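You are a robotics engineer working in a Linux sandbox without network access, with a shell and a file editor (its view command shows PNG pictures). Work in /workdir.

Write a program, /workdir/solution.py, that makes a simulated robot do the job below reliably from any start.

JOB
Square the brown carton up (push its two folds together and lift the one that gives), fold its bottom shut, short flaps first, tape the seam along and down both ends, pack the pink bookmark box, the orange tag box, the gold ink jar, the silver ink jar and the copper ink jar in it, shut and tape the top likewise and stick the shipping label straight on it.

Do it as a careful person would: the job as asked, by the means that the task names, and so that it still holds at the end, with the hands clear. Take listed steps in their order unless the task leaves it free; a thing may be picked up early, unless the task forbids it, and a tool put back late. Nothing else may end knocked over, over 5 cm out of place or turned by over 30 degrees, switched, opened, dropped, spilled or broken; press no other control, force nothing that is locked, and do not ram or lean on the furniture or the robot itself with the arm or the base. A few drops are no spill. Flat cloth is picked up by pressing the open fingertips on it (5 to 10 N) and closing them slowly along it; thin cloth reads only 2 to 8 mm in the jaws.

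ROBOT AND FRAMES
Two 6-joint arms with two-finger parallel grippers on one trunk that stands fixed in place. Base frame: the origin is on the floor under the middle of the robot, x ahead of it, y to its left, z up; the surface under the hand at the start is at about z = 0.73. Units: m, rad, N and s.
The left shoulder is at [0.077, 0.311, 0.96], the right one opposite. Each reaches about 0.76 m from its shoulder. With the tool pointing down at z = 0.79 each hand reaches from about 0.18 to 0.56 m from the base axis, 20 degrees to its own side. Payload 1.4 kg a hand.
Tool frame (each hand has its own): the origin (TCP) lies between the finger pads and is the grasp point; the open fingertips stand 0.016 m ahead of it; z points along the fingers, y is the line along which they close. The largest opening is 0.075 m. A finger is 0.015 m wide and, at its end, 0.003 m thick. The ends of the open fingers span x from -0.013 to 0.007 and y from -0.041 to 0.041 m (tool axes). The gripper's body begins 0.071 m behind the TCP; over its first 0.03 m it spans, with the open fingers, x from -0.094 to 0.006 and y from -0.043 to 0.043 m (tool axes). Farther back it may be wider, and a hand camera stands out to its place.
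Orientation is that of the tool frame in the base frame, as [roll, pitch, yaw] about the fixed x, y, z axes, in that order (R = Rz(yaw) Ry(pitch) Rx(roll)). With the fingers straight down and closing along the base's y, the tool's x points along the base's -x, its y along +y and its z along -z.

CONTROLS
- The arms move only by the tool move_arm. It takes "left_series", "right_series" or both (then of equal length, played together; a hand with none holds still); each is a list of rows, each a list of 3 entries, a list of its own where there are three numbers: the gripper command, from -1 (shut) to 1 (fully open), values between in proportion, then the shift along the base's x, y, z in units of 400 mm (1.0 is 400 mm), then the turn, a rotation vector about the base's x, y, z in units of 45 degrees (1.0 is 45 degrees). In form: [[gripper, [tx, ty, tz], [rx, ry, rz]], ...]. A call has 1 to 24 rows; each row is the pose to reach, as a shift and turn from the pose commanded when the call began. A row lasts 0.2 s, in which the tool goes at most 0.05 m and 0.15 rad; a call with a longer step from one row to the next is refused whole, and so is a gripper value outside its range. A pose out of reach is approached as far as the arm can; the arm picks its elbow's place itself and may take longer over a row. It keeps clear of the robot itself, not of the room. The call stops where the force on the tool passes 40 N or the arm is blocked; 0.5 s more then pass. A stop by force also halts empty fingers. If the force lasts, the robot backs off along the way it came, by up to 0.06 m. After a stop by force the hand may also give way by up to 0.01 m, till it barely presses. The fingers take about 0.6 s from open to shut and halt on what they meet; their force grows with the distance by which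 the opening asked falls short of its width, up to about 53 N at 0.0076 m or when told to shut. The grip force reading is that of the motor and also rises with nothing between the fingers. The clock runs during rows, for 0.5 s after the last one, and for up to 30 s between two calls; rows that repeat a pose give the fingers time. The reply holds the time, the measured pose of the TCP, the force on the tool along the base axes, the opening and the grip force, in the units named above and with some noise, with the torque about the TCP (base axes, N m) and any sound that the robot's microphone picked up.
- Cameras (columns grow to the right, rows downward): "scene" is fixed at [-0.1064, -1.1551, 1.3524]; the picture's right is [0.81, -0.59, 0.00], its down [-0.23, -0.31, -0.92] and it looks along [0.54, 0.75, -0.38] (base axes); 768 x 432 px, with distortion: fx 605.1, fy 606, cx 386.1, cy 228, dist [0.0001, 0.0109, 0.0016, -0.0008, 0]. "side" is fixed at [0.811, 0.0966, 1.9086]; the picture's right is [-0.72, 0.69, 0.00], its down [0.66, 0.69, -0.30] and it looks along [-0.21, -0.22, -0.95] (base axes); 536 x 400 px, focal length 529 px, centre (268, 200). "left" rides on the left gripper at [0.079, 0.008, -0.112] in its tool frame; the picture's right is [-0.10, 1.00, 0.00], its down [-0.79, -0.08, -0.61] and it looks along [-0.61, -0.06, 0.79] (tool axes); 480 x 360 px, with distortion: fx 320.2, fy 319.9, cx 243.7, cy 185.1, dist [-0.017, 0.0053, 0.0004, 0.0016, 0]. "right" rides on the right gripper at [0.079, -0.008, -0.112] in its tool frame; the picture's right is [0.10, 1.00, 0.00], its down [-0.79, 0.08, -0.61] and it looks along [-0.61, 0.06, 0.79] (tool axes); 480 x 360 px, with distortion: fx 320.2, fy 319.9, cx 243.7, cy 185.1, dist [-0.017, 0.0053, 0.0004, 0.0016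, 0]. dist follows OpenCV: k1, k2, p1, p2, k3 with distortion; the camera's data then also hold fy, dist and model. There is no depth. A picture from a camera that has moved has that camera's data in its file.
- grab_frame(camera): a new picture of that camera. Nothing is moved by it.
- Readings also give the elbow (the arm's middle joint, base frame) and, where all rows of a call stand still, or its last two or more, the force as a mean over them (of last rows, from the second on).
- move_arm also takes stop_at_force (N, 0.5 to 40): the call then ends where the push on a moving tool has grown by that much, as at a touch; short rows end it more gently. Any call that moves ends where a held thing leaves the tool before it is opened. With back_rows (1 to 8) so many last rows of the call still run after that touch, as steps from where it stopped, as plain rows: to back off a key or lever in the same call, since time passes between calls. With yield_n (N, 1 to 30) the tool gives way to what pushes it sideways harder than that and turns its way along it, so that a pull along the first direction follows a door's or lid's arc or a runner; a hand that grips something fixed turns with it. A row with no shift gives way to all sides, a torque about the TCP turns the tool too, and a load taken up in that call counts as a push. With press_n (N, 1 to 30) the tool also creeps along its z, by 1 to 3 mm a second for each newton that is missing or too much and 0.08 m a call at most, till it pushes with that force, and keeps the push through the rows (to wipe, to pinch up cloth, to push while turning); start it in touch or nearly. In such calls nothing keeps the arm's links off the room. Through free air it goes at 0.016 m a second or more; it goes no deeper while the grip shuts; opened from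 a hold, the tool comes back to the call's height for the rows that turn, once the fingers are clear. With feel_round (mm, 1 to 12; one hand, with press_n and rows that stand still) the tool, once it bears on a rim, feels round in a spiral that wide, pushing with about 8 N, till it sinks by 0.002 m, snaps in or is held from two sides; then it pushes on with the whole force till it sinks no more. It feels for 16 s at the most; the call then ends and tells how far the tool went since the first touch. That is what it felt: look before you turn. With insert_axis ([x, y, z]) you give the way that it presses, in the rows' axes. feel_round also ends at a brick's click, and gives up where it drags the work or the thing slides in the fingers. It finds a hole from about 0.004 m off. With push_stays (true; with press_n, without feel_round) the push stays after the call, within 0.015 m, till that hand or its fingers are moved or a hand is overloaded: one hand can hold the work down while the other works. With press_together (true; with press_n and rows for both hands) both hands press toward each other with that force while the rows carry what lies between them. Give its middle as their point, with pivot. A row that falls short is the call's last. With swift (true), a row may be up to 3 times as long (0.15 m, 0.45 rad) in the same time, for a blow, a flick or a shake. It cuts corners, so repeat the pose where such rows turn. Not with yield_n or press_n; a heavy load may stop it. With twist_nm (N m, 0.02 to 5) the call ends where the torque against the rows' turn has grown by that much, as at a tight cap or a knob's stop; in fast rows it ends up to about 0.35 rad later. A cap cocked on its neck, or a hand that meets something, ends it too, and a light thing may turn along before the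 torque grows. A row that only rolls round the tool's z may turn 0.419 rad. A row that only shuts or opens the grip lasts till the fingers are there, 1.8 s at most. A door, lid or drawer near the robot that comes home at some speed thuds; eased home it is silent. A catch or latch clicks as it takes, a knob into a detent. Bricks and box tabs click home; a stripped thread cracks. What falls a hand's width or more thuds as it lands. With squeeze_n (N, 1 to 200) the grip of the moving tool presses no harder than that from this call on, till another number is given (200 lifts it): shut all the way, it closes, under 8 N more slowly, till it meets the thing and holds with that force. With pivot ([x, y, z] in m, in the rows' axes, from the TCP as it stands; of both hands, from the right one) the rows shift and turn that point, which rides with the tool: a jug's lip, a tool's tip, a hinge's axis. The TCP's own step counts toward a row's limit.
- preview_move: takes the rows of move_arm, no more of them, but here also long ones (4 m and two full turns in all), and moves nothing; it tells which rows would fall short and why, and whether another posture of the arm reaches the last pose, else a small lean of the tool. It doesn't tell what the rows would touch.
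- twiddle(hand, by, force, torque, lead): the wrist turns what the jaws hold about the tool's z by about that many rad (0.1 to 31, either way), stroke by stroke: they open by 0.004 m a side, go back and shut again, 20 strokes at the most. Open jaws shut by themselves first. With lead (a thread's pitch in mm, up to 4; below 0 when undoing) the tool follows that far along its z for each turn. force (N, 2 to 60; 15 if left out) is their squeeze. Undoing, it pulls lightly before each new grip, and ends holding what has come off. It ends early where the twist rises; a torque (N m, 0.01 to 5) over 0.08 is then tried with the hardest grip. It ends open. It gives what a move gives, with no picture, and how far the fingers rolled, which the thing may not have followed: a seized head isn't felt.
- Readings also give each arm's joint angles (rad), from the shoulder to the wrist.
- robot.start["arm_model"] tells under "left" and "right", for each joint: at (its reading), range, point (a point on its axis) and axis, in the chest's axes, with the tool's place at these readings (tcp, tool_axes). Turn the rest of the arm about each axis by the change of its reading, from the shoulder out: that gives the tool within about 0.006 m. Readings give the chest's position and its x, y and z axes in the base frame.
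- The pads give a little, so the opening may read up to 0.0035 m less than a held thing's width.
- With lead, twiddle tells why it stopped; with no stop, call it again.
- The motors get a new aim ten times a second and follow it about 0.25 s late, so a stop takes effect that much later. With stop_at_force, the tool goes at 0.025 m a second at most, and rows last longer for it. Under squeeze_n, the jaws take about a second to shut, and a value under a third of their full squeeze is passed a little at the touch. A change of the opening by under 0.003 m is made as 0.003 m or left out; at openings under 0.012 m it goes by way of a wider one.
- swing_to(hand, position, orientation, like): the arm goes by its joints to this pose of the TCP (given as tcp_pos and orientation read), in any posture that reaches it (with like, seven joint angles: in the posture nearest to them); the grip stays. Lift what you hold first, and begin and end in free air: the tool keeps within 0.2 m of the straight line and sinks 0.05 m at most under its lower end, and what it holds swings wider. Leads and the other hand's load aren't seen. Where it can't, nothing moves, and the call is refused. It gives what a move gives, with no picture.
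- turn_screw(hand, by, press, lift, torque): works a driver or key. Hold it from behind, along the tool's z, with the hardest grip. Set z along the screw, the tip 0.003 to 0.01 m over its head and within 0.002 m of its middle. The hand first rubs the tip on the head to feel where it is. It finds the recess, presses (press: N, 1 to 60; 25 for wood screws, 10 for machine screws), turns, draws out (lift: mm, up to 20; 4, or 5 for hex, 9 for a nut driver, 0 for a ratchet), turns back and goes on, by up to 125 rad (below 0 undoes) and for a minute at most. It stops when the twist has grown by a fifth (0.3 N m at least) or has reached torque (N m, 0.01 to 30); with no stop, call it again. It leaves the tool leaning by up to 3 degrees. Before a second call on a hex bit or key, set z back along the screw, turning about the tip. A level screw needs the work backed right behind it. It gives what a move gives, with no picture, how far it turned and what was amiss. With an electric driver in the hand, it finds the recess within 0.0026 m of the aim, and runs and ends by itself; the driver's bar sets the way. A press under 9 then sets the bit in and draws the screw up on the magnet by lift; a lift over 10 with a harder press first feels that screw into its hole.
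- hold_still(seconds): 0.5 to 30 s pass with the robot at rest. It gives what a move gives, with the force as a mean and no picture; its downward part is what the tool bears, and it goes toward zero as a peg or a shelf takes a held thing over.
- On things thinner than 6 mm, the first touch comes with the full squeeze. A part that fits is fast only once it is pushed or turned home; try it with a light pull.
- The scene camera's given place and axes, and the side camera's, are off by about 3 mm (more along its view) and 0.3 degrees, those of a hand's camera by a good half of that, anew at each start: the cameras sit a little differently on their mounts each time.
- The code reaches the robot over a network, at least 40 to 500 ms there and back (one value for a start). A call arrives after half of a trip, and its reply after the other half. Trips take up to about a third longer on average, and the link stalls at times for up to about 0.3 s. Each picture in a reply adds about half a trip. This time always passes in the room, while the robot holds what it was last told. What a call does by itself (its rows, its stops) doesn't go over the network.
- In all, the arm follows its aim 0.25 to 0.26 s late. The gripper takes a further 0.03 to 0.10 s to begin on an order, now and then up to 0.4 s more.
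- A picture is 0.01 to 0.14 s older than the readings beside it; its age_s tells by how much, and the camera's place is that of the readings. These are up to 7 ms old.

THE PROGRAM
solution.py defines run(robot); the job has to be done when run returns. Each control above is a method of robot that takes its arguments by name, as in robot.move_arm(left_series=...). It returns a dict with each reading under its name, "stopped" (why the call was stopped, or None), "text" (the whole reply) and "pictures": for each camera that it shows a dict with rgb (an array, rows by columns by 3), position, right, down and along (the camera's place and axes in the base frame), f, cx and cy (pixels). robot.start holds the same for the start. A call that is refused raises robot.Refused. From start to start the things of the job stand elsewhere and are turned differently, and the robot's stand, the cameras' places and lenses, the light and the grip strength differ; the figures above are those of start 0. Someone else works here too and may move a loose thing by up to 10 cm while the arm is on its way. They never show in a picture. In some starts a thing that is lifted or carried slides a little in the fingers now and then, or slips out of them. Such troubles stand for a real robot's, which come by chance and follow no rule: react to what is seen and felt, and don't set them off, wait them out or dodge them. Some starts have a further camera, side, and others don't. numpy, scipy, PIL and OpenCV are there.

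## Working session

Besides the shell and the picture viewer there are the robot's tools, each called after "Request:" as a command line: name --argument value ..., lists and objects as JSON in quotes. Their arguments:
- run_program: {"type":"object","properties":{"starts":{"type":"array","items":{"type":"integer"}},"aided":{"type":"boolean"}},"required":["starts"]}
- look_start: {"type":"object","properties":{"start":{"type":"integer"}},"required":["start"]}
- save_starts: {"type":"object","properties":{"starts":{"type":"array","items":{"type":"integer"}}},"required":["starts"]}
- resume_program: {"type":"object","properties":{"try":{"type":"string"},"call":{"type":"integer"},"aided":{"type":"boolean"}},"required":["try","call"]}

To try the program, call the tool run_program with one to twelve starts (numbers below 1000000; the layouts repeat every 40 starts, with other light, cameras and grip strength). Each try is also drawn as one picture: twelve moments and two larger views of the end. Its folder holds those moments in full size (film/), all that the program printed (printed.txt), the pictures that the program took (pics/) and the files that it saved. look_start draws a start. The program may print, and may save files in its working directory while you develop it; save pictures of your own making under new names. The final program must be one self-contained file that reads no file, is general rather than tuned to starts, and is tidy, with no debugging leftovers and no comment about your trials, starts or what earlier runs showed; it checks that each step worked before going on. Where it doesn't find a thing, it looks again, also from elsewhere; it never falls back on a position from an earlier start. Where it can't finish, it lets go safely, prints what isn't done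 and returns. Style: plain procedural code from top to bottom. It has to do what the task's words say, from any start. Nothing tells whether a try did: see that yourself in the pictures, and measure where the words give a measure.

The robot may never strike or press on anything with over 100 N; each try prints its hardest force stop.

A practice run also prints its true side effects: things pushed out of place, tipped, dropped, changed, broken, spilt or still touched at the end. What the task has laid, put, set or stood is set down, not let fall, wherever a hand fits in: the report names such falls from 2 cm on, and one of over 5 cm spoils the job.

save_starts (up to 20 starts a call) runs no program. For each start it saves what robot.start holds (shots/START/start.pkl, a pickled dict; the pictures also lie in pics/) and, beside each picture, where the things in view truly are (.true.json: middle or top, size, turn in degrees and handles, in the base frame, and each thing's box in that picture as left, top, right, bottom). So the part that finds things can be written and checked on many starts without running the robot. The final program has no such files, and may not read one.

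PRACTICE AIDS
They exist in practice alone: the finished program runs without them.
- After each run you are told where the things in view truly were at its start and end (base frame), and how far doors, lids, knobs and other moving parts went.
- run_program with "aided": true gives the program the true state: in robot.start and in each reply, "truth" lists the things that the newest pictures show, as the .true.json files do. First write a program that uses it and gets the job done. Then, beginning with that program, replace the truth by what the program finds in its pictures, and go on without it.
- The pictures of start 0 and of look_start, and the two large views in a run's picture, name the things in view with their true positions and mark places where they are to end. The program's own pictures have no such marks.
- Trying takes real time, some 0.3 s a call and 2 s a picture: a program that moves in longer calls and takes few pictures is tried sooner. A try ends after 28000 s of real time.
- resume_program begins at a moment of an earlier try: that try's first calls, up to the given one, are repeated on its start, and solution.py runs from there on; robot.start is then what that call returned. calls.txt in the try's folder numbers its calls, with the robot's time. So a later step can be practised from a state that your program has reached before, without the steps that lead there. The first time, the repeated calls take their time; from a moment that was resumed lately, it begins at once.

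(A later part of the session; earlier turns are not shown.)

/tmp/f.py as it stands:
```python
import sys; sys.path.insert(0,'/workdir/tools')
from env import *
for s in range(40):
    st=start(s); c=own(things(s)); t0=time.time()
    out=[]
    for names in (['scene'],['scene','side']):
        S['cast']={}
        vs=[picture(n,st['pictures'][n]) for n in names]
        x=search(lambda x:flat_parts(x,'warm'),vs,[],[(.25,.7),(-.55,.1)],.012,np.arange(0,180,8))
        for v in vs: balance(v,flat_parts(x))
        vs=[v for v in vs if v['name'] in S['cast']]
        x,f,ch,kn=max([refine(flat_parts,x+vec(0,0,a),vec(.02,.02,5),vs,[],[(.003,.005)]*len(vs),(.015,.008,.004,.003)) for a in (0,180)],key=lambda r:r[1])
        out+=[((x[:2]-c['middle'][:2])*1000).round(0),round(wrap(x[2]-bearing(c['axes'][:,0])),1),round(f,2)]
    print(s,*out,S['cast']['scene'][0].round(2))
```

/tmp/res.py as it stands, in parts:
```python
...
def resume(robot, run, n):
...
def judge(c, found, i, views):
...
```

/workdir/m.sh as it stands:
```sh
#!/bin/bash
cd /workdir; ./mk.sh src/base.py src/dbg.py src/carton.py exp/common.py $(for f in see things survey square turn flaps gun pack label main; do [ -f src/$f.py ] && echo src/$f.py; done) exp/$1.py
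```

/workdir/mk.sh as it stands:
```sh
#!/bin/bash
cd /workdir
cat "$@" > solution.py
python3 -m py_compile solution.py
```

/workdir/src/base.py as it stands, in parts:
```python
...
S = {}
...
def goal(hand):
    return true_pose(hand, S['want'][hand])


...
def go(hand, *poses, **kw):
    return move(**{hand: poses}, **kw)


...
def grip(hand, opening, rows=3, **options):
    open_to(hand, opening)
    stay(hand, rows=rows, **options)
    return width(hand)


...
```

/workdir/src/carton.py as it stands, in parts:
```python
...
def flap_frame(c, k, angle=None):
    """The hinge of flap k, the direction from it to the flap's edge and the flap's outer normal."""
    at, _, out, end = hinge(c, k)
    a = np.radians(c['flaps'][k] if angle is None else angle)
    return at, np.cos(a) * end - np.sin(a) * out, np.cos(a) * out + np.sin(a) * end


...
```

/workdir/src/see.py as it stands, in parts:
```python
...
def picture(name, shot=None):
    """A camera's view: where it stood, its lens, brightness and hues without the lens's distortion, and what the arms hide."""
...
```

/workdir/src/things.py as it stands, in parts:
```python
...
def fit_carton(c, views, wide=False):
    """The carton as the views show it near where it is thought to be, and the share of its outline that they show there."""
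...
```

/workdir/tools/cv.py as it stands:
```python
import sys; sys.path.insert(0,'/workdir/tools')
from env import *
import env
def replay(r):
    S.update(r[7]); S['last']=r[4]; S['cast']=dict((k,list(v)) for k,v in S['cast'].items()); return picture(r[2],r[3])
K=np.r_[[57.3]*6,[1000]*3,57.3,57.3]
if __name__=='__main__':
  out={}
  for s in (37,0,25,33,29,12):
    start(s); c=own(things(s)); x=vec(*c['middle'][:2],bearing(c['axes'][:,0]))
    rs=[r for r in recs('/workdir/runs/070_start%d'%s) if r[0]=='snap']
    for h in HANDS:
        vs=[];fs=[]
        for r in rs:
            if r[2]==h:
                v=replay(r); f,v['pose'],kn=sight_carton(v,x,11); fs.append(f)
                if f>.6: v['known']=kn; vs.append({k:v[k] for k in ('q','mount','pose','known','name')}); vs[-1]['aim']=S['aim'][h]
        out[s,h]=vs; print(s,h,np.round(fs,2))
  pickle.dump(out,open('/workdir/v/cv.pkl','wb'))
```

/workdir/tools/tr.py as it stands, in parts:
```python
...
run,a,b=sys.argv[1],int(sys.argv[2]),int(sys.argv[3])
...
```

```bash
cd /workdir && cat src/gun.py src/things.py
```

```text
# ---------------------------------------------------------------- the tape gun

ROLLER, ROLLER_RADIUS = vec(0.104, -0.051, 0), 0.012
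GUN_BALLS = np.array([[0, 0, 0, 0.056], [0.104, -0.051, 0.013, 0.014], [0.104, -0.051, -0.013, 0.014], [0.08, -0.035, 0, 0.024]]
                     + [[x, -0.025, 0, 0.018] for x in (-0.125, -0.15, -0.175)])


def lying_gun(x):
    """The gun's frame: the roll's middle, x along the handle to the nose, z along the roll's axis."""
    return placed(x, TABLE + 0.029)


def gun_hold(side, slant, spot=-0.08):
    """The tool's pose on the handle, in the gun's frame; its camera is toward the nose where side is 1."""
    R = rot(EY, -slant) @ frame(-EZ, side * EX)
    return tip_at(vec(spot, -0.025, -0.016), R)


def gun_at(roller, toward, lean):
    """The gun in use: its handle leans from upright by lean, toward the wall where the tape begins."""
    G = rot(cross(toward, EZ), lean) @ np.stack([-EZ, toward, cross(toward, EZ)], 1)
    return roller - G @ ROLLER, G


def beyond(outer, inner):
    """The frame in which inner is the pose that outer is in the base frame."""
    R = outer[1] @ inner[1].T
    return outer[0] - R @ inner[0], R


def grasp_gun(hold):
    """Takes the gun by its handle and lifts it a little."""
    for k in range(4):
        must(k < 3, 'the tape gun keeps moving')
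        open_to('right', 0.05)
        travel('right', shifted(within(lying_gun(S['at']['gun']), hold), 0.055 * EZ))
        settle('right', tries=1)
        if recheck('gun', 'right'):
            break
    start = within(lying_gun(S['at']['gun']), hold)
    go('right', shifted(start, 0.015 * EZ), step=0.02)
    go('right', start, step=0.005)
    settle('right', tries=1)
    must(0.015 < grip('right', 0, rows=5, squeeze_n=200) < 0.028, 'the fingers missed the tape gun')
    S['hold'], S['taken']['right'] = beyond((np.zeros(3), np.eye(3)), hold), ('gun', start)
    S['held']['right'] = np.c_[S['hold'][0] + GUN_BALLS[:, :3] @ S['hold'][1].T, GUN_BALLS[:, 3]]
    S['load']['right'] = np.r_[S['hold'][0] + S['hold'][1] @ vec(-0.01, -0.015, 0), 4.5]
    S['things'].pop('gun')
    must(go('right', shifted(start, 0.04 * EZ), step=0.015), 'the tape gun slipped from the fingers')


def drop_gun(x):
    """Lays the gun down at a place and turn."""
    end = beyond(lying_gun(x), S['hold'])
    travel('right', shifted(end, 0.04 * EZ))
    go('right', shifted(end, 0.012 * EZ), step=0.02)
    S['load']['right'] = np.zeros(4)
    go('right', end, step=0.004)
    grip('right', 0.05)
    let_off('right')
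    go('right', shifted(end, 0.055 * EZ))
    note('gun', x)


def shift_gun(x):
    """Brings the gun to a place and turn, unless it lies about there."""
    for _ in range(3):
        if np.linalg.norm((S['at']['gun'] - x)[:2]) < 0.02 and abs(wrap(S['at']['gun'][2] - x[2])) < 8:
            return
        holds = [(abs(slant - 22) / 30, gun_hold(side, slant)) for side in (-1, 1) for slant in (0, 12, 22, 32)]
        way, cost = easiest('right', [(extra, [shifted(within(lying_gun(at), hold), rise * EZ) + (hold,) for at in (S['at']['gun'], x) for rise in (0.005, 0.055)])
                                      for extra, hold in holds], obstacles('gun')[1:], 0.05)
        log('shift gun', 'cost %.1f' % cost, way[0][2][1][:, 0].round(2))
        grasp_gun(way[0][2])
        drop_gun(x)
        recheck('gun', 'right')
    raise Trouble('the tape gun does not come to lie where it should')


def gun_rest():
    """Where the gun lies between its uses, so that it can be taken the right way round for taping."""
    return vec(max(0.45, S['edge'] + 0.08), min(-0.56, bench()[0][1] - 0.31), 45)


def roller_to(place, lean, force, **kw):
    along = seam(S['carton'], 0)[1]
    if not go('right', beyond(gun_at(place, along, lean), S['hold']) + (force,), **kw):
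        raise Trouble('the tape gun was stopped')
    return tip('right') - place


def roll_face(start, ahead, into, stations):
    """Rolls along a face of the carton through stations of distance, lean and force. Gives the start anew, on the face as it was felt."""
    for gone, lean, force in stations:
        sunk = roller_to(start + gone * ahead, lean, force * into, step=0.012) @ into
        log('     off %.0f' % (1000 * gone), (1000 * (tip('right') - start - gone * ahead) @ shaft(S['carton'])[0]).round(0))
        must(sunk < 0.025, 'the tape gun has left the carton')
        start = start + np.sign(sunk) * np.clip(abs(sunk) - 0.003, 0, 0.008) * into
    return start


def round_edge(edge, ahead, into, lean, force, fall, clear):
    """Creeps on till the roller sinks round an edge by fall, or is clear of it, and gives the start on the next face.
    Close to the edge it presses only with this force, since the soft arm leaps round it and a long leap tears the tape."""
    for gone in np.arange(-0.018, 0.036, 0.0045):
        close = (tip('right') - edge) @ ahead > -0.015
        sunk = roller_to(edge + gone * ahead, lean, (force if close else 4.5) * into, step=0.012) @ into
        past = (tip('right') - edge) @ ahead
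        log('     edge %.0f past %.0f sunk %.0f' % (1000 * gone, 1000 * past, 1000 * sunk), close)
        if sunk > fall or past > clear:
            return edge + past * ahead + ROLLER_RADIUS * into
    raise Trouble('the tape gun did not come round the carton\'s edge')


def tape(end):
    """One stroke: up the far wall, along the seam and down the near wall, where the tape is torn off."""
    grasp_gun(gun_hold(1, 22))
    middle, along = seam(S['carton'], end)
    S['point']['right'] = S['hold'][0] + S['hold'][1] @ ROLLER
    start = middle + (LONG / 2 + CARD + ROLLER_RADIUS) * along - 0.055 * EZ
    travel('right', beyond(gun_at(start + 0.045 * along + 0.06 * EZ, along, 0), S['hold']))
    roller_to(start + 0.03 * along - 0.006 * EZ, -10, 0 * EZ, step=0.02)
    settle('right', tries=1)
    roller_to(start + 0.01 * along - 0.004 * EZ, -10, 0 * EZ, step=0.008, rest=0)
    start = roll_face(start, EZ, -along, [(0.004, -10, 5), (0.019, -10, 5)])
    S['heard'] = ''
    start = roll_face(start, EZ, -along, [(0.031, -10, 5)])
    start = round_edge(start + 0.055 * EZ, EZ, -along, -9, 2.2, 0.015, 0.015)
    start = roll_face(start, -along, -EZ, [(0.007, -3, 5), (0.016, 0, 8), (0.035, 8, 8), (0.07, 10, 8), (0.113, 12, 8)])
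    lift_off('left', 0.03 * EZ - 0.01 * along)
    stroke = [beyond(gun_at(middle - s * along + z * EZ, along, lean), S['hold']) for s, z, lean in ((0, 0.012, 12), (0.06, 0.012, 32), (0.12, 0.012, 50), (0.13, -0.06, 54))]
    bear('left', [middle + s * along + 0.055 * cross(EZ, along) for s in (-0.045, -0.03, -0.015)], 16, [joints('right', *pose) for pose in stroke])
    mark('steady')
    start = roll_face(start, -along, -EZ, [(0.143, 23, 8), (0.173, 35, 8), (0.198, 45, 7)])
    start = round_edge(start - (LONG + 0.005) * along, -along, -EZ, 47, 4, 0.007, 1)
    torn = 'snap' in S['heard']
    for depth, lean in ((0.009, 50), (0.015, 53), (0.025, 54), (0.037, 54), (0.05, 54)):
        miss = roller_to(start - depth * EZ, lean, 5 * along, step=0.012)
        log('     near', depth, (1000 * miss @ shaft(S['carton'])[0]).round(0), 'F', (S['last']['right_wrist_force'] @ shaft(S['carton'])[0]).round(0))
    start = start - depth * EZ
    roller_to(start - 0.004 * along, 54, 0 * EZ, rest=0)
    roller_to(start - 0.05 * along + 0.015 * EZ, 54, 0 * EZ, step=0.008)
    go('right', shifted(goal('right'), 0.09 * EZ))
    lift_off('left')
    S['point']['right'] = TIP
    log('heard', S['heard'].replace('None', ''))
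    park('left')
    drop_gun(gun_rest())
    must(not torn, 'the tape tore')


def tape_shows(view, at, across):
    """Whether a strip as wide as the tape stands out by its hue near a place on the carton; None where the view does not show that place."""
    points = at + np.arange(-24, 25)[:, None] * 0.002 * across
    hue = np.where(in_sight(view, points, []), sample(view['hues'], pixels(view, points[None])[0])[0].sum(1), np.nan)
    rises = np.array([[np.mean(hue[m + side * np.arange(5, 10)] - hue[m + side * np.arange(14, 19)]) for side in (-1, 1)] for m in range(18, 31)])
    return np.abs(rises).min(1).max() > 0.18 if np.isfinite(rises).all() else None


def check_tape(end):
    """Looks at both ends of the carton, each with the nearer hand."""
    (middle, along), views = seam(S['carton'], end), []
    across = cross(EZ, along)
    for hand, out in (('right', along), ('left', -along)):
        S['grip'][hand] = -1
        aim_camera(hand, middle + LONG / 2 * out - 0.02 * EZ, -out - 0.8 * EZ, 0.27)
        views.append(picture(hand))
        park(hand)
        wall = [tape_shows(views[-1], middle + (LONG / 2 + CARD) * out - depth * EZ, across) for depth in (0.018, 0.032)]
        log('  tape wall', hand, wall)
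        must(False not in wall, 'the tape does not run down both ends')
    top = [tape_shows(view, middle + s * along, across) for view in views for s in np.linspace(-0.09, 0.09, 7)]
    log('  tape top', top)
    must(top.count(True) >= top.count(False), 'the tape does not cover the seam')


def seal(end):
    """Folds the end that is up shut and tapes it."""
    flaps = range(4 * end, 4 * end + 4)
    if S['carton']['flaps'][flaps].max() < 25:
        shift_gun(gun_rest())
    else:
        view_carton(flaps)
    stand(end, 1.2)
    fold_flaps(end)
    mark('shut')
    tape(end)
    view_carton()
    check_tape(end)


# ---------------------------------------------------------------- how the things look

TITLES = {'flat': 'flat carton', 'tray': 'tray', 'gun': 'tape gun', 'label': 'shipping label', 'pink': 'pink bookmark box', 'orange': 'orange tag box',
          'gold': 'gold ink jar', 'silver': 'silver ink jar', 'copper': 'copper ink jar'}
# For each thing the step and the turns with which it is sought, and the share of its outline that must be found.
SEARCH = {'flat': (0.012, np.arange(0, 180, 8), 0.55), 'tray': (0.012, np.arange(0, 180, 8), 0.3), 'gun': (0.01, np.arange(0, 360, 8), 0.4),
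          'label': (0.01, np.arange(-60, 61, 10), 0.45), 'pink': (0.008, np.arange(0, 180, 8), 0.45), 'orange': (0.008, np.arange(0, 180, 10), 0.45),
          'gold': (0.005, [0], 0.35), 'silver': (0.005, [0], 0.3), 'copper': (0.005, [0], 0.35)}


def part(at, middle, half, colour, form=CUBE):
    return box(at[0] + at[1] @ middle, at[1], half), colour, form


def placed(x, z):
    return vec(x[0], x[1], z), rot(EZ, x[2])


def flat_carton(x):
    u = heading(x[2])
    return carton(vec(x[0], x[1], TABLE + 0.0061), np.stack([u, EZ, cross(u, EZ)], 1), 2, np.zeros(8))


def carton_parts(c):
    return [(plate, 'tan', CUBE) for plate in plates(c)]


def flat_parts(x, colour='card'):
    """The upper face of the flat carton."""
    every, thin = plates(flat_carton(x)), 0.0015
    return [(box(every[k][0] + thin * EZ - trim * every[k][1][:, 1], every[k][1], every[k][2] - vec(0, trim, thin)), colour, CUBE)
            for k, trim in ((1, 0), (2, 0), (5, 0.0004), (6, 0.0009), (9, 0.0004), (10, 0.0009))]


def thing_parts(name, x, rise=0.0):
    """The parts by which a loose thing is known, at a place and turn x."""
    at = placed(x, TABLE + rise)
    if name == 'flat':
        return flat_parts(x)
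    if name == 'gun':
        return [part(at, vec(-0.0023, 0.006, 0.03), (0.0536, 0.0536, 0.024), 'tape', DRUM), part(at, vec(-0.0023, 0.006, 0.054), (0.0355, 0.0355, 0.001), 'red', DRUM),
                part(at, vec(-0.1257, -0.0225, 0.0295), (0.0635, 0.01, 0.015), 'red')]
    if name == 'label':
        return [part(at, vec(0, 0, 0.0745), (0.051, 0.0387, 0.0002), 'white'), part(at, vec(0.036, 0, 0.037), (0.0535, 0.0586, 0.0366), 'silver')]
    if name == 'tray':
        return [part(at, vec(0, 0, 0.005), (0.125, 0.1, 0.005), 'green')]
    if name in JARS:
        return [part(at, vec(0, 0, 0.036), (0.0187, 0.0187, 0.008), name, DRUM)]
    return [part(at, vec(0, 0, 0.003 + SIZES[name][2] / 2), SIZES[name] / 2, name)]


def known(*but):
    """The boxes of the things that may hide others."""
    return [b for name, boxes in S['things'].items() if name not in but + ('tray', 'beyond') for b in boxes]


def slops(views):
    return [(0.0015, 0.005) if view['name'] in HANDS else (0.002, 0.003) for view in views]


def doubt(information, yaw, lever):
    """How far a fitted thing may be off, from what is known of its place and, at this index, its turn."""
    spread = np.sqrt(np.diag(np.linalg.inv(information)))
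    return max(spread[0], spread[1], lever * np.radians(spread[yaw]))


def fit_thing(name, x, views, rise=0.0):
    """Fits a thing near x in the two views that show that place best. Gives its place and turn, and how sure that is: from 1 on it can be grasped by it."""
    points = corners([p[0] for p in thing_parts(name, x, rise)])

    def worth(view):
        sight = points.mean(0) - view['pose'][0]
        return in_sight(view, (points + points.mean(0)) / 2, []).mean() * view['K'][0, 0] * sight[2] ** 2 / np.linalg.norm(sight) ** 3

    views = sorted(views, key=worth)[::-1][:2]
    views = [view for view in views if worth(view) >= 0.5 * worth(views[0])]
    step, _, need = SEARCH[name]
    x, found, _, information = refine(lambda x: thing_parts(name, x, rise), x, vec(0.02, 0.02, 0.01 if name in JARS else 10), views, known(name), slops(views),
                                      (1.2 * step, 0.006, 0.004, 0.003), 0.004 if name in JARS else 0.007)
    off = doubt(information, 2, 0.18 if name == 'gun' else 0.1)
    log('  fit', name, x, 'found %.2f doubt %.1f' % (found, 1000 * off), [(v['name'], int(worth(v))) for v in views], error(name, x))
    good = off < 0.004 and views[0]['name'] in HANDS and worth(views[0]) > 250 and views[0]['pose'][1][2, 2] < -0.15
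    return x, found / need if good else min(found / need, 0.99) * min(1, 0.004 / off)


def locate(name, views, middle, extent):
    step, yaws, _ = SEARCH[name]
    peaks = search(lambda x: thing_parts(name, x)[:1 if name == 'label' else None], views, [] if name == 'tray' else known(name), middle, extent, step, yaws, 3)
    fits = [fit_thing(name, x, views) for x in peaks]
    return max(zip(fits, (1.25, 1.05, 1)), key=lambda f: f[0][1] * f[1])[0]


def note(name, x, rise=0.0):
    """Keeps a thing's place and turn, and the room that it takes."""
    S['at'][name] = x
    if name == 'gun':
        p, G = lying_gun(x)
        S['things'][name] = [box(p, G, [0.05, 0.05, 0.027]), box(p + G @ vec(0.085, -0.04, 0), G, [0.032, 0.024, 0.027]),
                             box(p + G @ vec(-0.125, -0.025, 0), G, [0.065, 0.011, 0.015])]
    elif name == 'label':
        S['things'][name] = [part(placed(x, TABLE), middle, half, None)[0] for middle, half in
                             ((vec(0.033, 0, 0.0375), (0.059, 0.06, 0.0375)), (vec(-0.04, 0, 0.0745), (0.015, 0.042, 0.004)))]
    elif name == 'tray':
        S['things'][name] = [thing_parts(name, x)[0][0]]
    else:
        foot = TABLE + rise + (0.004 if gaps(vec(x[0], x[1], TABLE), S['things']['tray']) <= 0 else 0)
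        S['things'][name] = [box(*placed(x, foot + SIZES[name][2] / 2), SIZES[name] / 2)]


def look_down(target, lean=0.0, hand=None):
    """A view from above a place, by the camera of the nearer hand."""
    hand = hand or ('left' if target[1] > -0.08 else 'right')
    if np.linalg.norm((tip(OTHER[hand]) - target)[:2]) < 0.25:
        park(OTHER[hand])
    S['grip'][hand] = -1
    aim_camera(hand, vec(target[0], target[1], TABLE + 0.02), lean * EY - EZ, 0.34)
    return picture(hand)


def seek(name, views):
    """Finds a loose thing on the table. Till the views show it well, more are taken: from above its likeliest place, and all over the table."""
    S['things'].pop(name, None)
    spots = sorted([vec(x, y, 0) for x in (0.38, 0.58) for y in (-0.55, -0.2, 0.15)], key=lambda p: np.linalg.norm((p - S['at'].get(name, 0 * p))[:2]))
    for k in range(9):
        x, sureness = locate(name, views, vec(0.5, -0.18), (0.32, 0.62))
        if sureness >= 1:
            return note(name, x)
        views.append(look_down(spots[k // 2] if k % 2 else corners([p[0] for p in thing_parts(name, x)]).mean(0), 0.25 * (0, 1, -1)[k // 2 % 3]))
    raise Trouble('the %s is not to be found' % TITLES[name])


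def recheck(name, hand):
    """Looks at a thing again from the hand that hovers over it. Gives the rigid motion by which it is off, or None if that is more than a little."""
    old, views, at, opening = S['at'][name], [picture(hand)], goal(hand), S['grip'][hand]
    x, sureness = fit_thing(name, old, views)
    if sureness < 1.2:
        x, sureness = max((x, sureness), locate(name, views, old, (0.12, 0.12)), key=lambda f: f[1])
    if sureness >= 1:
        note(name, x)
    else:
        seek(name, views + [picture(camera) for camera in S['fixed']])
        park(OTHER[hand])
    x = S['at'][name]
    turn = rot(EZ, 0 if name in JARS else wrap(x[2] - old[2], 180 if name in SIZES else 360))
    if np.linalg.norm((x - old)[:2]) > 0.015 or turn[0, 0] < 0.99:
        return None
    if sureness < 1:
        S['grip'][hand] = opening
        travel(hand, at)
        settle(hand)
    return vec(x[0], x[1], 0) - turn @ vec(old[0], old[1], 0), turn


def level(c):
    """The carton resting on the table, with the axis that is most nearly upright quite so."""
    up = c['axes'][:, np.abs(c['axes'][2]).argmax()]
    return on_table(moved(c, from_rotvec(cross(up, EZ) * np.sign(up[2]))))


def altered(c, x):
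    """The carton shifted, turned, sheared and with its flaps bent by the numbers x."""
    return dict(moved(c, from_rotvec(np.radians(x[3:6])), by=x[:3]), opened=c['opened'] + x[6], flaps=c['flaps'] + x[7:])


def flap_angle(c, k, views):
    """The angle at which the views show the edges of flap k best."""
    angles, others = np.arange(-20, 125, 4), known('carton')
    scores = -((angles - c['flaps'][k]) / 30) ** 2
    for i, angle in enumerate(angles):
        for view in views:
            line = contour(view, carton_parts(bent(c, [k], angle)), others, 0.007)
            if len(line['points']) > 3:
                miss, sure, pixel = edges(view, line, 0.003)
                scores[i] += (np.minimum(sure, 0.5) * np.exp(-0.5 * (miss / (pixel + 0.001)) ** 2) - 0.2).sum()
    return angles[scores.argmax()]


def fit_carton(c, views, wide=False):
    """The carton as the views show it near where it is thought to be, and the share of its outline that they show there."""
    c = level(c)
    if wide:
        x = search(lambda x: carton_parts(moved(c, rot(EZ, x[2]))), views, [], c['middle'], (0.13, 0.13), 0.012, np.arange(-42, 43, 7))[0]
        c = moved(c, rot(EZ, x[2]), by=vec(*(x[:2] - c['middle'][:2]), 0))
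    spread = np.r_[0.015, 0.015, 0.001, 0.3, 0.3, 5, 0.3 if c['flaps'].max() > 80 else 4, np.where(c['flaps'] > 80, 0.01, 3)]
    slop = [(0.0015, 0.005) if view['name'] in HANDS else (0.0008, 0.0008) for view in views]
    x, found, _, information = refine(lambda x: carton_parts(altered(c, x)), np.zeros(15), spread, views, known('carton'), slop, (0.018, 0.012, 0.007, 0.004, 0.003), blur=1)
    return level(altered(c, x)), found * min(1, 0.005 / doubt(information, 5, 0.09))


def carton_in_sight(hand):
    """The share of the carton's corners that a free hand's camera has before it."""
    place, axes = within(pose(hand), camera_mount(hand))
    x, y, z = ((corners(plates(S['carton'])) - place) @ axes).T
    return 0 if S['push'][hand].any() or len(S['held'][hand]) else np.mean((z > 0.06) & (np.abs(x) < 0.7 * z) & (y > -0.52 * z) & (y < 0.3 * z))


def see_carton(loose=(), free=None):
    """Looks where the carton is, and at what angles its loose flaps stand. Gives how far it is from where it was thought to be.
    Where the views leave a doubt it looks again with every camera, and then from elsewhere with a free hand."""
    before, hand = S['carton'], max(HANDS, key=carton_in_sight)
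    names = ['scene'] + [hand] * int(carton_in_sight(hand) > 0.25)
    views = [picture(name) for name in names]
    if before['opened'] < 5 and see_flat(views):
        S['maybe'] = []
        return np.linalg.norm(folds(S['carton']) - folds(before), axis=1).max()
    for effort in range(4 if free else 2):
        c, found = fit_carton(before, views)
        if found < 0.72:
            c, found = max([(c, found + 0.03)] + [fit_carton(guess, views, True) for guess in [before] + S['maybe']], key=lambda fit: fit[1])
        for k in loose:
            c = bent(c, [k], flap_angle(c, k, views))
        if len(loose):
            c, found = fit_carton(c, views)
        c = judge(c, found, effort, views)
        if found > 0.6 - 0.04 * effort:
            note_carton(c)
            S['maybe'] = []
            return np.linalg.norm(folds(c) - folds(before), axis=1).max()
        if effort == 0:
            views += [picture(name) for name in S['fixed'] if name not in names]
        elif free:
            aim_camera(free, c['middle'], unit(c['middle'] - shoulder(free)) * (effort - 1) - EZ, 0.42)
            views.append(picture(free))
    raise Trouble('the carton is not as it should be')


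def view_carton(loose=()):
    """Looks at the carton with the scene camera and, from its other side, with that of the left hand."""
    S['grip']['left'] = -1
    aim_camera('left', S['carton']['middle'], heading(-75) - 0.75 * EZ, 0.44)
    see_carton(loose, 'right')
    park('left')
```

```bash
cd /workdir && ls runs | tail -20; cat tools/hd.py; cat tools/tr.py; cat sees.sh lg.sh mv.sh
```

```text
093_start111
094_start141
095_start111
095_start123
095_start130
095_start141
096_start111
097_start130
098_start200
098_start201
098_start202
098_start204
098_start205
098_start206
098_start207
098_start209
098_start211
098_start212
098_start213
098_start214
"""hd.py RUN hand n... : hand in the frame of the nearest flap, and gaps to the plates"""
from cv import *
run,h=sys.argv[1:3]; ns=[int(a) for a in sys.argv[3:]]
np.set_printoptions(precision=2,suppress=True,linewidth=200,legacy='1.25')
for r in recs('/workdir/runs/'+run):
    if r[0]=='move' and r[1] in ns:
        S.update(r[3]); S['last']=r[2]; c=S['carton']; p,R=pose(h); t=p+R@TIP
        k=min(range(8),key=lambda k:gaps(t[None],[plates(c)[4+k]])[0]); at,reach,normal=flap_frame(c,k); A=np.stack([hinge(c,k)[1],reach,normal],1)
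        m,rad,_=arm_balls(h,read_joints(h),hand_shape(h,width(h)))
        g=[(gaps(m,[b])-rad) for b in plates(c)]
        print(r[1],'flap',k,'tip',(1000*(t-at)@A).round(0),'z',R[:,2]@A,'y',R[:,1]@A,'x',R[:,0]@A,'near',[(i,int(1000*x.min()),int(x.argmin())) for i,x in enumerate(g) if x.min()<0.02],'q',read_joints(h))
"""tr.py RUN first last: the true carton at each call, in the believed carton's axes"""
from cv import *
run,a,b=sys.argv[1],int(sys.argv[2]),int(sys.argv[3])
np.set_printoptions(precision=2,suppress=True,linewidth=200,legacy='1.25')
for r in recs('/workdir/runs/'+run):
    if r[0]=='move' and a<=r[1]<=b:
        S.update(r[3]); S['last']=r[2]; c=S['carton']; al=seam(c,0)[1]; A=np.stack([al,cross(EZ,al),EZ],1); t=truth_carton(truth())
        if t is None: print(r[1],None); continue
        print(r[1],' '.join(('mid %s rot %s open %.0f flaps %s'%((1000*(t['middle']-c['middle'])@A).round(0).astype(int),(np.degrees(rotvec(t['axes']@c['axes'].T))@A).round(0).astype(int),t['opened'],t['flaps'].round(0).astype(int))).split()), ' rx',(pose('right')[1][:,0]@A).round(1),'lx',(pose('left')[1][:,0]@A).round(1))
#!/bin/bash
# compact log: sees.sh RUN from n
W=400 ./lg.sh $1 "${2:-STEP squar}" "${4:-STEP|see |slide|TROUBLE|tuck|crease|round|long fl|tape |heard|!|relay|pack|label|bear}" ${3:-50} | sed -E "s/ \[[-0-9 ]*\] ERR/ ERR/; s/rot \[[-0-9]+ [-0-9]+ ([-0-9]+)\]/r\1/; s/(cost [0-9.]+) \[[0-9 ]*\]/\1/; s/'//g; s/found //; s/-0([] ])/0\1/g" | cut -c1-150
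#!/bin/bash
# lg.sh run [from regex] [grep -E pattern] [n]
cd /workdir; d=$(ls -d runs/$1* | tail -1); sed -n "/${2:-.}/,\$p" $d/log.txt | grep -E "${3:-^[^ ]|^  [^# ]|!|stopped|blocked}" | grep -vE '^travel [a-z]+ 0|^aim|^sight|^MARK' | sed -E 's/\. /  /g; s/\.\]/]/g; s/ +/ /g; s/\[ /[/g' | cut -c1-${W:-190} | head -${4:-60}
#!/bin/bash
# mv.sh run from-regex skip n
cd /workdir; d=$(ls -d runs/$1* | tail -1); sed -n "/$2/,\$p" $d/log.txt | sed -E 's/\. /  /g; s/\.\]/]/g; s/ +/ /g; s/\[ /[/g' | cut -c1-${W:-150} | tail -n +${3:-1} | head -${4:-40}
```

```bash
cd /workdir && ./sees.sh 098_start206 "STEP squar" 60; echo; ./sees.sh 098_start213 "STEP squar" 50
```

```text
STEP squaring the carton up 48 124.3
slide cost 2.1 [0.4224 -0.2559 0.7361] 121 -> [0.38 -0.2759 0.7361] 75 [0.38 -0.2759 75 ] [0.185 0 0 ]
slide cost 1.9 [0.382 -0.2405 0.7361] 110 -> [0.38 -0.2759 0.7361] 75 [0.38 -0.2759 75 ] [0.185 0 0 ]
 see #108 0 [sc] 0.86 [402 -203 809] yaw 77 open 80 ERR [-1 2 1] r0 open 1 flaps [0 0 0 0 0 0 0 0]
 see #126 0 [sc, le] 0.85 [424 -246 809] yaw 118 open 84 ERR [-3 -1 0] r0 open 0 flaps [0 0 0 0 0 0 0 0]
STEP standing it on its top 128 263.7
 see #131 0 [sc, le] 0.82 [422 -247 809] yaw 118 open 84 ERR [-5 -1 0] r0 open 0 flaps [0 0 0 0 0 0 0 0]
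round cost 2.6
TROUBLE 136 the fingers missed the flap
STEP standing it on its top 142 295.4
 see #145 0 [sc, le] 0.84 [443 -254 808] yaw 124 open 79 ERR [-6 -2 0] r0 open 0 flaps [0 0 -1 -1 0 0 0 0]
round cost 3.3
TROUBLE 150 the fingers missed the flap
STEP standing it on its top 156 328.6
 see #159 0 [sc, le] 0.89 [459 -253 807] yaw 131 open 77 ERR [-7 -2 0] r0 open 0 flaps [0 0 -1 -1 0 0 0 0]
round cost 3.6
 see #172 0 [sc, le] 0.78 [424 -201 857] yaw 5 open 74 ERR [-6 -3 1] r0 open 0 flaps [1 0 -1 0 0 0 0 0]
round cost 0.3
 see #185 0 [sc, le] 0.73 [428 -205 857] yaw -47 open 77 ERR [-6 -2 1] r0 open 0 flaps [1 0 -1 0 0 0 0 0]
STEP shutting and taping the bottom 187 411.1
 ! heard: thud
TROUBLE 196 the right arm was stopped on its way
STEP shutting and taping the bottom 202 437.8
TROUBLE 205 a pose is out of the right arms reach
STEP shutting and taping the bottom 211 452.9
TROUBLE 211 a pose is out of the right arms reach

STEP squaring the carton up 51 127.4
 see #79 0 [sc] 0.83 [385 -182 807] yaw 84 open 78 ERR [0 3 -1] r0 open 1 flaps [0 0 0 0 0 0 0 0]
 see #97 0 [sc, le] 0.81 [428 -244 808] yaw 118 open 83 ERR [-1 2 0] r0 open 0 flaps [0 0 0 0 0 0 0 0]
STEP standing it on its top 99 213.9
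 see #102 0 [sc, le] 0.79 [426 -245 811] yaw 117 open 83 ERR [-3 1 3] r0 open 0 flaps [0 0 0 0 0 0 0 0]
round cost 2.1
TROUBLE 107 the fingers missed the flap
STEP standing it on its top 113 243.0
 see #116 0 [sc, le] 0.81 [442 -291 808] yaw 125 open 78 ERR [-3 -1 1] r0 open 0 flaps [0 0 -1 0 0 0 0 0]
round cost 3.6
TROUBLE 121 the fingers missed the flap
STEP standing it on its top 127 273.1
 see #130 0 [sc, le] 0.80 [462 -295 806] yaw 133 open 75 ERR [-4 1 -1] r0 open 0 flaps [0 0 -1 -2 0 0 0 0]
round cost 4.9
 see #141 0 [sc, le] 0.75 [432 -234 806] yaw 126 open 74 ERR [-4 0 0] r0 open 0 flaps [1 0 -1 0 0 0 0 0]
round cost 3.6
 see #153 0 [sc, le] 0.78 [431 -232 805] yaw 127 open 72 ERR [-3 0 0] r0 open 0 flaps [1 0 -1 0 0 0 0 0]
round cost 4.2
 see #165 0 [sc, le] 0.79 [431 -230 805] yaw 127 open 71 ERR [-4 0 0] r0 open 0 flaps [1 0 -1 0 0 0 0 0]
round cost 4.4
 see #177 0 [sc, le] 0.82 [430 -230 804] yaw 126 open 71 ERR [-3 1 0] r-1 open 0 flaps [1 0 -1 -1 0 0 0 0]
round cost 5.2
 see #189 0 [sc, le] 0.81 [431 -232 804] yaw 126 open 70 ERR [-4 0 0] r0 open 0 flaps [1 0 -1 0 0 0 0 0]
round cost 5.7
 see #201 0 [sc, le] 0.83 [433 -231 804] yaw 126 open 69 ERR [-3 1 0] r0 open 0 flaps [1 0 -1 -1 0 0 0 0]
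round cost 6.5
TROUBLE 210 the carton does not come to stand where it should
```

```bash
cd /workdir && ./mv.sh 098_start213 "STEP standing it" 1 22; cd tools; python3 hd.py 098_start213 right 104 105 106 107; python3 hd.py 098_start206 right 133 134 135 136;  python3 hd.py 098_start200 right $(grep -A8 "^round" ../runs/098_start200/log.txt | grep -m4 -oE "#[0-9]+" | tr -d '#' | head -4)
```

```text
STEP standing it on its top 99 213.9
aim left 0.0 [0.23 -0.77 -0.59] 0.44
travel left 0.033 [0.068 0.063]
 #100 l [355 -37 990] e [-4 -8 -1] F [-2 2 -2] w0.0/36 
 see #102 0 ['sc', 'le'] found 0.79 [426 -245 811] yaw 117 open 83 [3 1 0 -1 -2 -0 0 1] ERR [-3 1 3] rot [0 0 -0] open -0 flaps [0 0 0 -0 0 0 0 -0]
travel left 0.033 [0.063 0.068]
 #103 l [384 359 988] e [-1 1 -2] F [3 0 2] w0.0/37 
round cost 2.1 [7]
travel right 0.003 [0.033 0.019]
 #104 r [334 -416 808] e [-3 3 -2] F [1 -1 0] w35.0/0 
 #105 r [337 -421 811] e [1 -2 0] F [0 2 1] w35.0/0 
 #106 r [398 -383 803] e [1 2 -2] F [-2 1 1] w35.0/0 
 #107 r [402 -386 806] e [5 -1 1] F [-2 1 1] w0.0/0 
TROUBLE 107 the fingers missed the flap
 #108 r [402 -386 806] e [5 -1 1] F [-1 1 2] w0.0/0 
 #109 r [401 -385 921] e [4 0 4] F [-0 0 -2] w0.0/0 
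 #110 l [383 359 987] e [-2 1 -3] F [1 0 1] w0.0/36 
 #111 l [385 359 1020] e [0 2 -0] F [-3 0 -2] w0.0/36 
travel left 0.038 [0.068 0.068]
 #112 l [383 359 989] e [-2 2 -1] F [3 1 1] w0.0/36 
travel right 0.011 [0.021 0.068]
 #113 r [357 -439 986] e [-2 0 -4] F [-3 2 -2] w0.0/0 
104 flap 3 tip [  2. 113.  -3.] z [ 0.26 -0.96  0.01] y [-0.02 -0.01 -1.  ] x [ 0.96  0.26 -0.02] near [] q [-0.92  0.46  2.53 -0.21  1.29 -0.88]
105 flap 3 tip [ -1. 113.   2.] z [ 0.26 -0.96  0.  ] y [ 0.02  0.   -1.  ] x [0.96 0.26 0.02] near [] q [-0.92  0.46  2.5  -0.16  1.3  -0.94]
106 flap 3 tip [ 7. 41. -1.] z [ 0.27 -0.96 -0.01] y [ 0.    0.01 -1.  ] x [0.96 0.27 0.  ] near [(6, 5, 43), (7, 12, 64)] q [-0.67  0.59  2.52 -0.77  1.14 -0.43]
107 flap 3 tip [ 4. 39.  3.] z [ 0.26 -0.97  0.  ] y [ 0.01 -0.   -1.  ] x [0.97 0.26 0.01] near [(6, 3, 43), (7, -4, 65)] q [-0.67  0.59  2.52 -0.8   1.13 -0.4 ]
133 flap 3 tip [  4. 113.  -1.] z [ 0.27 -0.96  0.01] y [-0.   -0.01 -1.  ] x [ 0.96  0.27 -0.  ] near [] q [-0.92  0.46  2.53 -0.13  1.25 -1.13]
134 flap 3 tip [ -1. 112.   0.] z [ 0.26 -0.97 -0.  ] y [ 0.  0. -1.] x [0.97 0.26 0.  ] near [] q [-0.92  0.46  2.51 -0.09  1.27 -1.16]
135 flap 3 tip [ 9. 44. -5.] z [ 0.27 -0.96 -0.01] y [-0.01  0.01 -1.  ] x [ 0.96  0.27 -0.01] near [(6, 9, 43), (7, 10, 64)] q [-0.67  0.57  2.58 -0.81  1.12 -0.58]
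136 flap 3 tip [ 6. 42. -1.] z [ 0.26 -0.96  0.  ] y [-0. -0. -1.] x [ 0.96  0.26 -0.  ] near [(6, 7, 43), (7, -1, 64)] q [-0.66  0.57  2.58 -0.85  1.1  -0.54]
120 flap 3 tip [  5. 114.  -4.] z [ 0.27 -0.96  0.  ] y [-0.02 -0.01 -1.  ] x [ 0.96  0.27 -0.02] near [] q [-0.92  0.45  2.58 -0.34  1.3  -0.88]
121 flap 3 tip [ -0. 112.   3.] z [ 0.26 -0.97  0.  ] y [ 0.01  0.   -1.  ] x [0.97 0.26 0.01] near [] q [-0.92  0.45  2.56 -0.33  1.31 -0.89]
122 flap 3 tip [ 5. 41.  2.] z [ 0.26 -0.97 -0.  ] y [ 0.    0.01 -1.  ] x [0.97 0.26 0.  ] near [(6, 7, 43), (7, 10, 65)] q [-0.67  0.58  2.57 -0.95  1.15 -0.38]
123 flap 3 tip [ 5. 41.  2.] z [ 0.26 -0.97 -0.  ] y [-0.01 -0.   -1.  ] x [ 0.97  0.26 -0.01] near [(6, 7, 43), (7, -2, 65)] q [-0.67  0.59  2.57 -0.96  1.14 -0.36]
```

```bash
cd /workdir && cat tools/cv.py tools/sn.py; ls runs/098_start213 runs/098_start213/film; sed -n 100,110p runs/098_start213/calls.txt | cut -c1-200
```

```text
import sys; sys.path.insert(0,'/workdir/tools')
from env import *
import env
def replay(r):
    S.update(r[7]); S['last']=r[4]; S['cast']=dict((k,list(v)) for k,v in S['cast'].items()); return picture(r[2],r[3])
K=np.r_[[57.3]*6,[1000]*3,57.3,57.3]
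if __name__=='__main__':
  out={}
  for s in (37,0,25,33,29,12):
    start(s); c=own(things(s)); x=vec(*c['middle'][:2],bearing(c['axes'][:,0]))
    rs=[r for r in recs('/workdir/runs/070_start%d'%s) if r[0]=='snap']
    for h in HANDS:
        vs=[];fs=[]
        for r in rs:
            if r[2]==h:
                v=replay(r); f,v['pose'],kn=sight_carton(v,x,11); fs.append(f)
                if f>.6: v['known']=kn; vs.append({k:v[k] for k in ('q','mount','pose','known','name')}); vs[-1]['aim']=S['aim'][h]
        out[s,h]=vs; print(s,h,np.round(fs,2))
  pickle.dump(out,open('/workdir/v/cv.pkl','wb'))
"""sn.py RUN name [n...] : raw snaps of a camera"""
import os
from cv import *
run,name=sys.argv[1:3]; ns=[int(a) for a in sys.argv[3:]]
ims=[]
for r in recs('/workdir/runs/'+run):
    if r[0]=='snap' and r[2] in name.split(',') and (not ns or r[1] in ns):
        im=r[3]['rgb'][...,::-1].copy(); cv2.putText(im,'%d %s'%(r[1],r[2]),(5,25),0,.8,(0,255,255),2); ims.append(im)
mosaic(ims,int(os.environ.get('C',3)),int(os.environ.get('W',420)))
runs/098_start213:
calls.txt
film
film.png
log.txt
pics
printed.txt
rec.pkl
solution.py

runs/098_start213/film:
00_0s.png
01_23s.png
02_66s.png
03_90s.png
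04_127s.png
05_169s.png
06_199s.png
07_263s.png
08_304s.png
09_346s.png
10_411s.png
11_440s.png
100 217.3 s move_arm
101 217.4 s grab_frame
102 217.7 s grab_frame
103 221.2 s move_arm
104 226.4 s move_arm
105 227.5 s move_arm
106 229.1 s move_arm
107 232.5 s move_arm
108 233.7 s move_arm
109 235.3 s move_arm
110 236.6 s move_arm
```

```bash
cd /workdir/tools; python3 tr.py 098_start213 102 112; python3 tr.py 098_start206 131 140;  python3 tr.py 098_start200 118 125; cd ..; python3 - <<'E'
import cv2,numpy as np
ims=[cv2.imread('runs/098_start213/film/%s'%f) for f in ('07_263s.png','08_304s.png')]
print([i.shape for i in ims])
cv2.imwrite('v/a.png',np.hstack(ims))
E
```

```text
103 mid [ 3 2 -3] rot [0 0 0] open 83 flaps [0 0 0 0 0 0 0 0]  rx [-1.  -0.  -0.2] lx [-0.3 -0.9 -0.4]
104 mid [ 3 2 -3] rot [0 0 0] open 83 flaps [0 0 0 0 0 0 0 0]  rx [-0.1 -0.3 -1. ] lx [-0.3 -0.9 -0.4]
105 mid [ 3 2 -3] rot [0 0 0] open 83 flaps [0 0 0 0 0 0 0 0]  rx [-0.1 -0.3 -1. ] lx [-0.3 -0.9 -0.4]
106 mid [ 9 11 -3] rot [0 0 5] open 80 flaps [0 0 0 0 0 0 0 0]  rx [-0.1 -0.3 -1. ] lx [-0.3 -0.9 -0.4]
107 mid [13 11 -3] rot [0 0 6] open 79 flaps [0 0 0 0 0 0 0 0]  rx [-0.1 -0.3 -1. ] lx [-0.3 -0.9 -0.4]
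108 mid [13 11 -3] rot [0 0 6] open 79 flaps [0 0 0 0 0 0 0 0]  rx [-0.1 -0.3 -1. ] lx [-0.3 -0.9 -0.4]
109 mid [18 15 20] rot [-12 0 4] open 79 flaps [ 0 0 -2 0 0 0 0 0]  rx [-0.1 -0.3 -1. ] lx [-0.3 -0.9 -0.4]
110 mid [18 15 20] rot [-12 0 4] open 80 flaps [ 0 0 -2 0 0 0 0 0]  rx [-0.1 -0.3 -1. ] lx [-0.3 -0.9 -0.4]
111 mid [18 15 20] rot [-12 0 4] open 80 flaps [ 0 0 -2 0 0 0 0 0]  rx [-0.1 -0.3 -1. ] lx [-0.3 -0.9 -0.4]
112 mid [18 15 20] rot [-12 0 4] open 80 flaps [ 0 0 -2 0 0 0 0 0]  rx [-0.1 -0.3 -1. ] lx [-0.3 -0.9 -0.4]
132 mid [2 5 0] rot [0 0 0] open 84 flaps [0 0 0 0 0 0 0 0]  rx [-1.  -0.  -0.2] lx [-0.3 -0.9 -0.4]
133 mid [2 5 0] rot [0 0 0] open 84 flaps [0 0 0 0 0 0 0 0]  rx [-0.1 -0.3 -1. ] lx [-0.3 -0.9 -0.4]
134 mid [2 5 0] rot [0 0 0] open 84 flaps [0 0 0 0 0 0 0 0]  rx [-0.1 -0.3 -1. ] lx [-0.3 -0.9 -0.4]
135 mid [ 9 12 -1] rot [0 0 5] open 81 flaps [ 0 0 0 -1 0 0 0 0]  rx [-0.1 -0.3 -1. ] lx [-0.3 -0.9 -0.4]
136 mid [13 13 -1] rot [0 0 6] open 80 flaps [ 0 0 0 -1 0 0 0 0]  rx [-0.1 -0.3 -1. ] lx [-0.3 -0.9 -0.4]
137 mid [13 13 -1] rot [0 0 6] open 80 flaps [ 0 0 0 -1 0 0 0 0]  rx [-0.1 -0.3 -1. ] lx [-0.3 -0.9 -0.4]
138 mid [17 22 -1] rot [0 0 7] open 79 flaps [ 1 0 -1 -1 0 0 0 0]  rx [-0.1 -0.3 -1. ] lx [-0.3 -0.9 -0.4]
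139 mid [17 22 -1] rot [0 0 7] open 79 flaps [ 1 0 -1 -1 0 0 0 0]  rx [-0.1 -0.3 -1. ] lx [-0.3 -0.9 -0.4]
140 mid [17 22 -1] rot [0 0 7] open 79 flaps [ 1 0 -1 -1 0 0 0 0]  rx [-0.1 -0.3 -1. ] lx [-0.3 -0.9 -0.4]
119 mid [-4 2 -1] rot [0 0 0] open 85 flaps [0 0 0 0 0 0 0 0]  rx [-1.  -0.1 -0.2] lx [-0.2 -0.9 -0.4]
120 mid [-4 2 -1] rot [0 0 0] open 85 flaps [0 0 0 0 0 0 0 0]  rx [-0.1 -0.3 -1. ] lx [-0.2 -0.9 -0.4]
121 mid [-4 2 -1] rot [0 0 0] open 85 flaps [0 0 0 0 0 0 0 0]  rx [-0.1 -0.3 -1. ] lx [-0.2 -0.9 -0.4]
122 mid [-4 2 -1] rot [0 0 0] open 85 flaps [0 0 0 0 0 0 0 0]  rx [-0.1 -0.3 -1. ] lx [-0.2 -0.9 -0.4]
123 mid [-1 2 -1] rot [0 0 1] open 83 flaps [ 0 0 0 -1 0 0 0 0]  rx [-0.1 -0.3 -1. ] lx [-0.2 -0.9 -0.4]
124 mid [-50 4 67] rot [-71 48 -64] open 77 flaps [ 0 0 0 -4 0 0 0 0]  rx [-1.  -0.1  0.1] lx [-0.2 -0.9 -0.4]
125 mid [-61 17 56] rot [-61 84 -89] open 77 flaps [ 0 0 0 -5 0 0 0 0]  rx [-0.8  0.6  0.2] lx [-0.2 -0.9 -0.4]
[(400, 640, 3), (400, 640, 3)]
```

View /workdir/v/a.png

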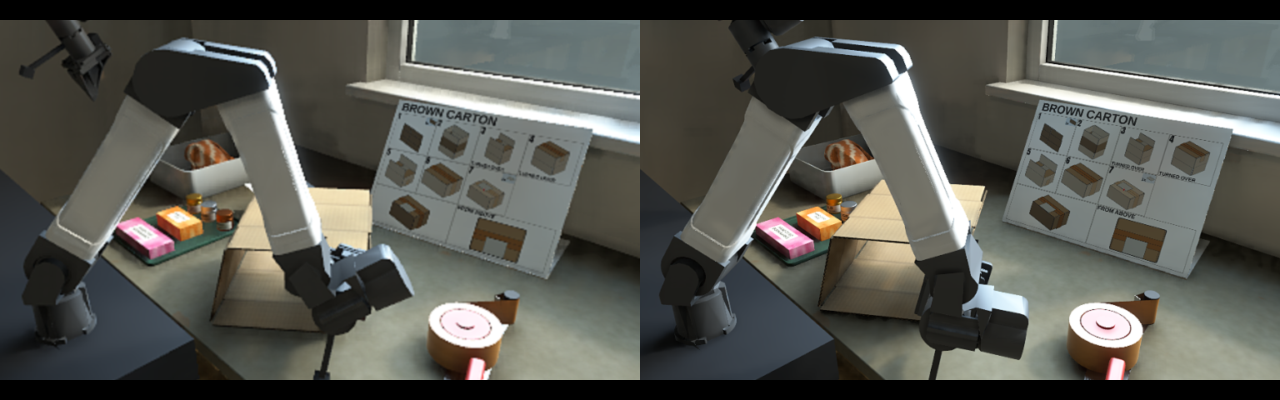

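```bash
cd /workdir && cat > exp/t1.py <<'E'


def run(robot):
    resume(robot, '098_start213', 105)
    c = S['carton']
    p, R = goal('right')
    at, reach, normal = flap_frame(c, 3)
    for k in range(5):
        if k:
            go('right', (p - k / 4 * (0.05 * reach - 0.02 * R[:, 2]), R), step=0.02)
        v = picture('right')
        picture('scene')
        judge(*fit_carton(c, [v]), 0, [v])
    grip('right', 0, rows=4, squeeze_n=15)
    picture('right')
E
./m.sh t1
```

```text
(no output)
```

Request:
resume_program --try "098_start213" --call 105 --aided true

```text
start 213: the program ran to its end; ended at 238 s after 16 calls; force stops 0; side effects: carton right bottom is still touched; picture: runs/099_start213/film.png
truly, at the start (base frame, m): pink bookmark box middle [0.331, 0.064, 0.746], turned -90.0 degrees; brown carton inside top [0.341, -0.18, 0.808], turned -96.0 degrees; orange tag box middle [0.416, 0.065, 0.75], turned -90.0 degrees; gold ink jar middle [0.494, 0.13, 0.754], turned -90.0 degrees; silver ink jar middle [0.494, 0.066, 0.754], turned -90.0 degrees; copper ink jar middle [0.495, 0.002, 0.754], turned -90.0 degrees; shipping label middle [0.622, -0.008, 0.805], turned -106.0 degrees; brown carton left wall middle [0.389, -0.15, 0.738], turned to 2.0 degrees (shut 90.0, open 0.0); brown carton front bottom flap middle [0.297, -0.176, 0.732], turned to 0.0 degrees (shut 90.0, open 0.0); brown carton left bottom flap middle [0.305, -0.141, 0.738], turned to 0.0 degrees (shut 90.0, open 0.0); brown carton back wall middle [0.37, -0.334, 0.741], turned to 178.0 degrees (shut 90.0, open 0.0); brown carton left top flap middle [0.474, -0.159, 0.738], turned to 0.0 degrees (shut 90.0, open 0.0); brown carton front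 top flap middle [0.474, -0.194, 0.732], turned to 0.0 degrees (shut 90.0, open 0.0); brown carton back bottom flap middle [0.282, -0.325, 0.741], turned to 0.0 degrees (shut 90.0, open 0.0); brown carton back top flap middle [0.459, -0.343, 0.741], turned to 0.0 degrees (shut 90.0, open 0.0); brown carton right wall middle [0.366, -0.369, 0.734], turned to 2.0 degrees (shut 90.0, open 0.0)
truly, at the end (base frame, m): brown carton middle [0.427, -0.241, 0.732], turned -62.0 degrees; pink bookmark box middle [0.329, 0.068, 0.746], turned -90.0 degrees; brown carton inside top [0.388, -0.261, 0.808], turned -62.0 degrees; orange tag box middle [0.415, 0.068, 0.75], turned -91.0 degrees; gold ink jar middle [0.494, 0.13, 0.754], turned -90.0 degrees; silver ink jar middle [0.494, 0.066, 0.754], turned -90.0 degrees; copper ink jar middle [0.495, 0.002, 0.754], turned -90.0 degrees; shipping label middle [0.622, -0.008, 0.805], turned -106.0 degrees; brown carton right bottom flap middle [0.409, -0.388, 0.808], turned to -0.2 degrees (shut 90.0, open 0.0); brown carton right wall middle [0.484, -0.348, 0.808], turned to 82.6 degrees (shut 90.0, open 0.0); brown carton back bottom flap middle [0.357, -0.299, 0.884], turned to 0.0 degrees (shut 90.0, open 0.0); brown carton front bottom flap middle [0.348, -0.282, 0.732], turned to 0.1 degrees (shut 90.0, open 0.0); brown carton back wall middle [0.436, -0.258, 0.884], turned to 97.4 degrees (shut 90.0, open 0.0); brown carton right top flap middle [0.559, -0.308, 0.808], turned to -0.0 degrees (shut 90.0, open 0.0); brown carton left bottom flap middle [0.304, -0.19, 0.808], turned to 0.0 degrees (shut 90.0, open 0.0); brown carton back top flap middle [0.514, -0.216, 0.884], turned to 0.0 degrees (shut 90.0, open 0.0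)
truly, parts that move: brown carton left wall turns from 90 (shut) to 0 (open) degrees: 2 at the start, 2 to 135 on the way, 83.1 at the end; brown carton front bottom flap turns from 90 (shut) to 0 (open) degrees: 0 at the start, 0 to 0.1 on the way, 0.1 at the end; brown carton left bottom flap turns from 90 (shut) to 0 (open) degrees: 0 at the start, 0 to 0 on the way, 0 at the end; brown carton back wall turns from 90 (shut) to 0 (open) degrees: 178 at the start, 45 to 178 on the way, 97.4 at the end; brown carton left top flap turns from 90 (shut) to 0 (open) degrees: 0 at the start, 0 to 0 on the way, 0 at the end; brown carton front top flap turns from 90 (shut) to 0 (open) degrees: 0 at the start, 0 to 0.1 on the way, 0.1 at the end; brown carton back bottom flap turns from 90 (shut) to 0 (open) degrees: 0 at the start, 0 to 0 on the way, 0 at the end; brown carton back top flap turns from 90 (shut) to 0 (open) degrees: 0 at the start, 0 to 0 on the way, 0 at the end
```

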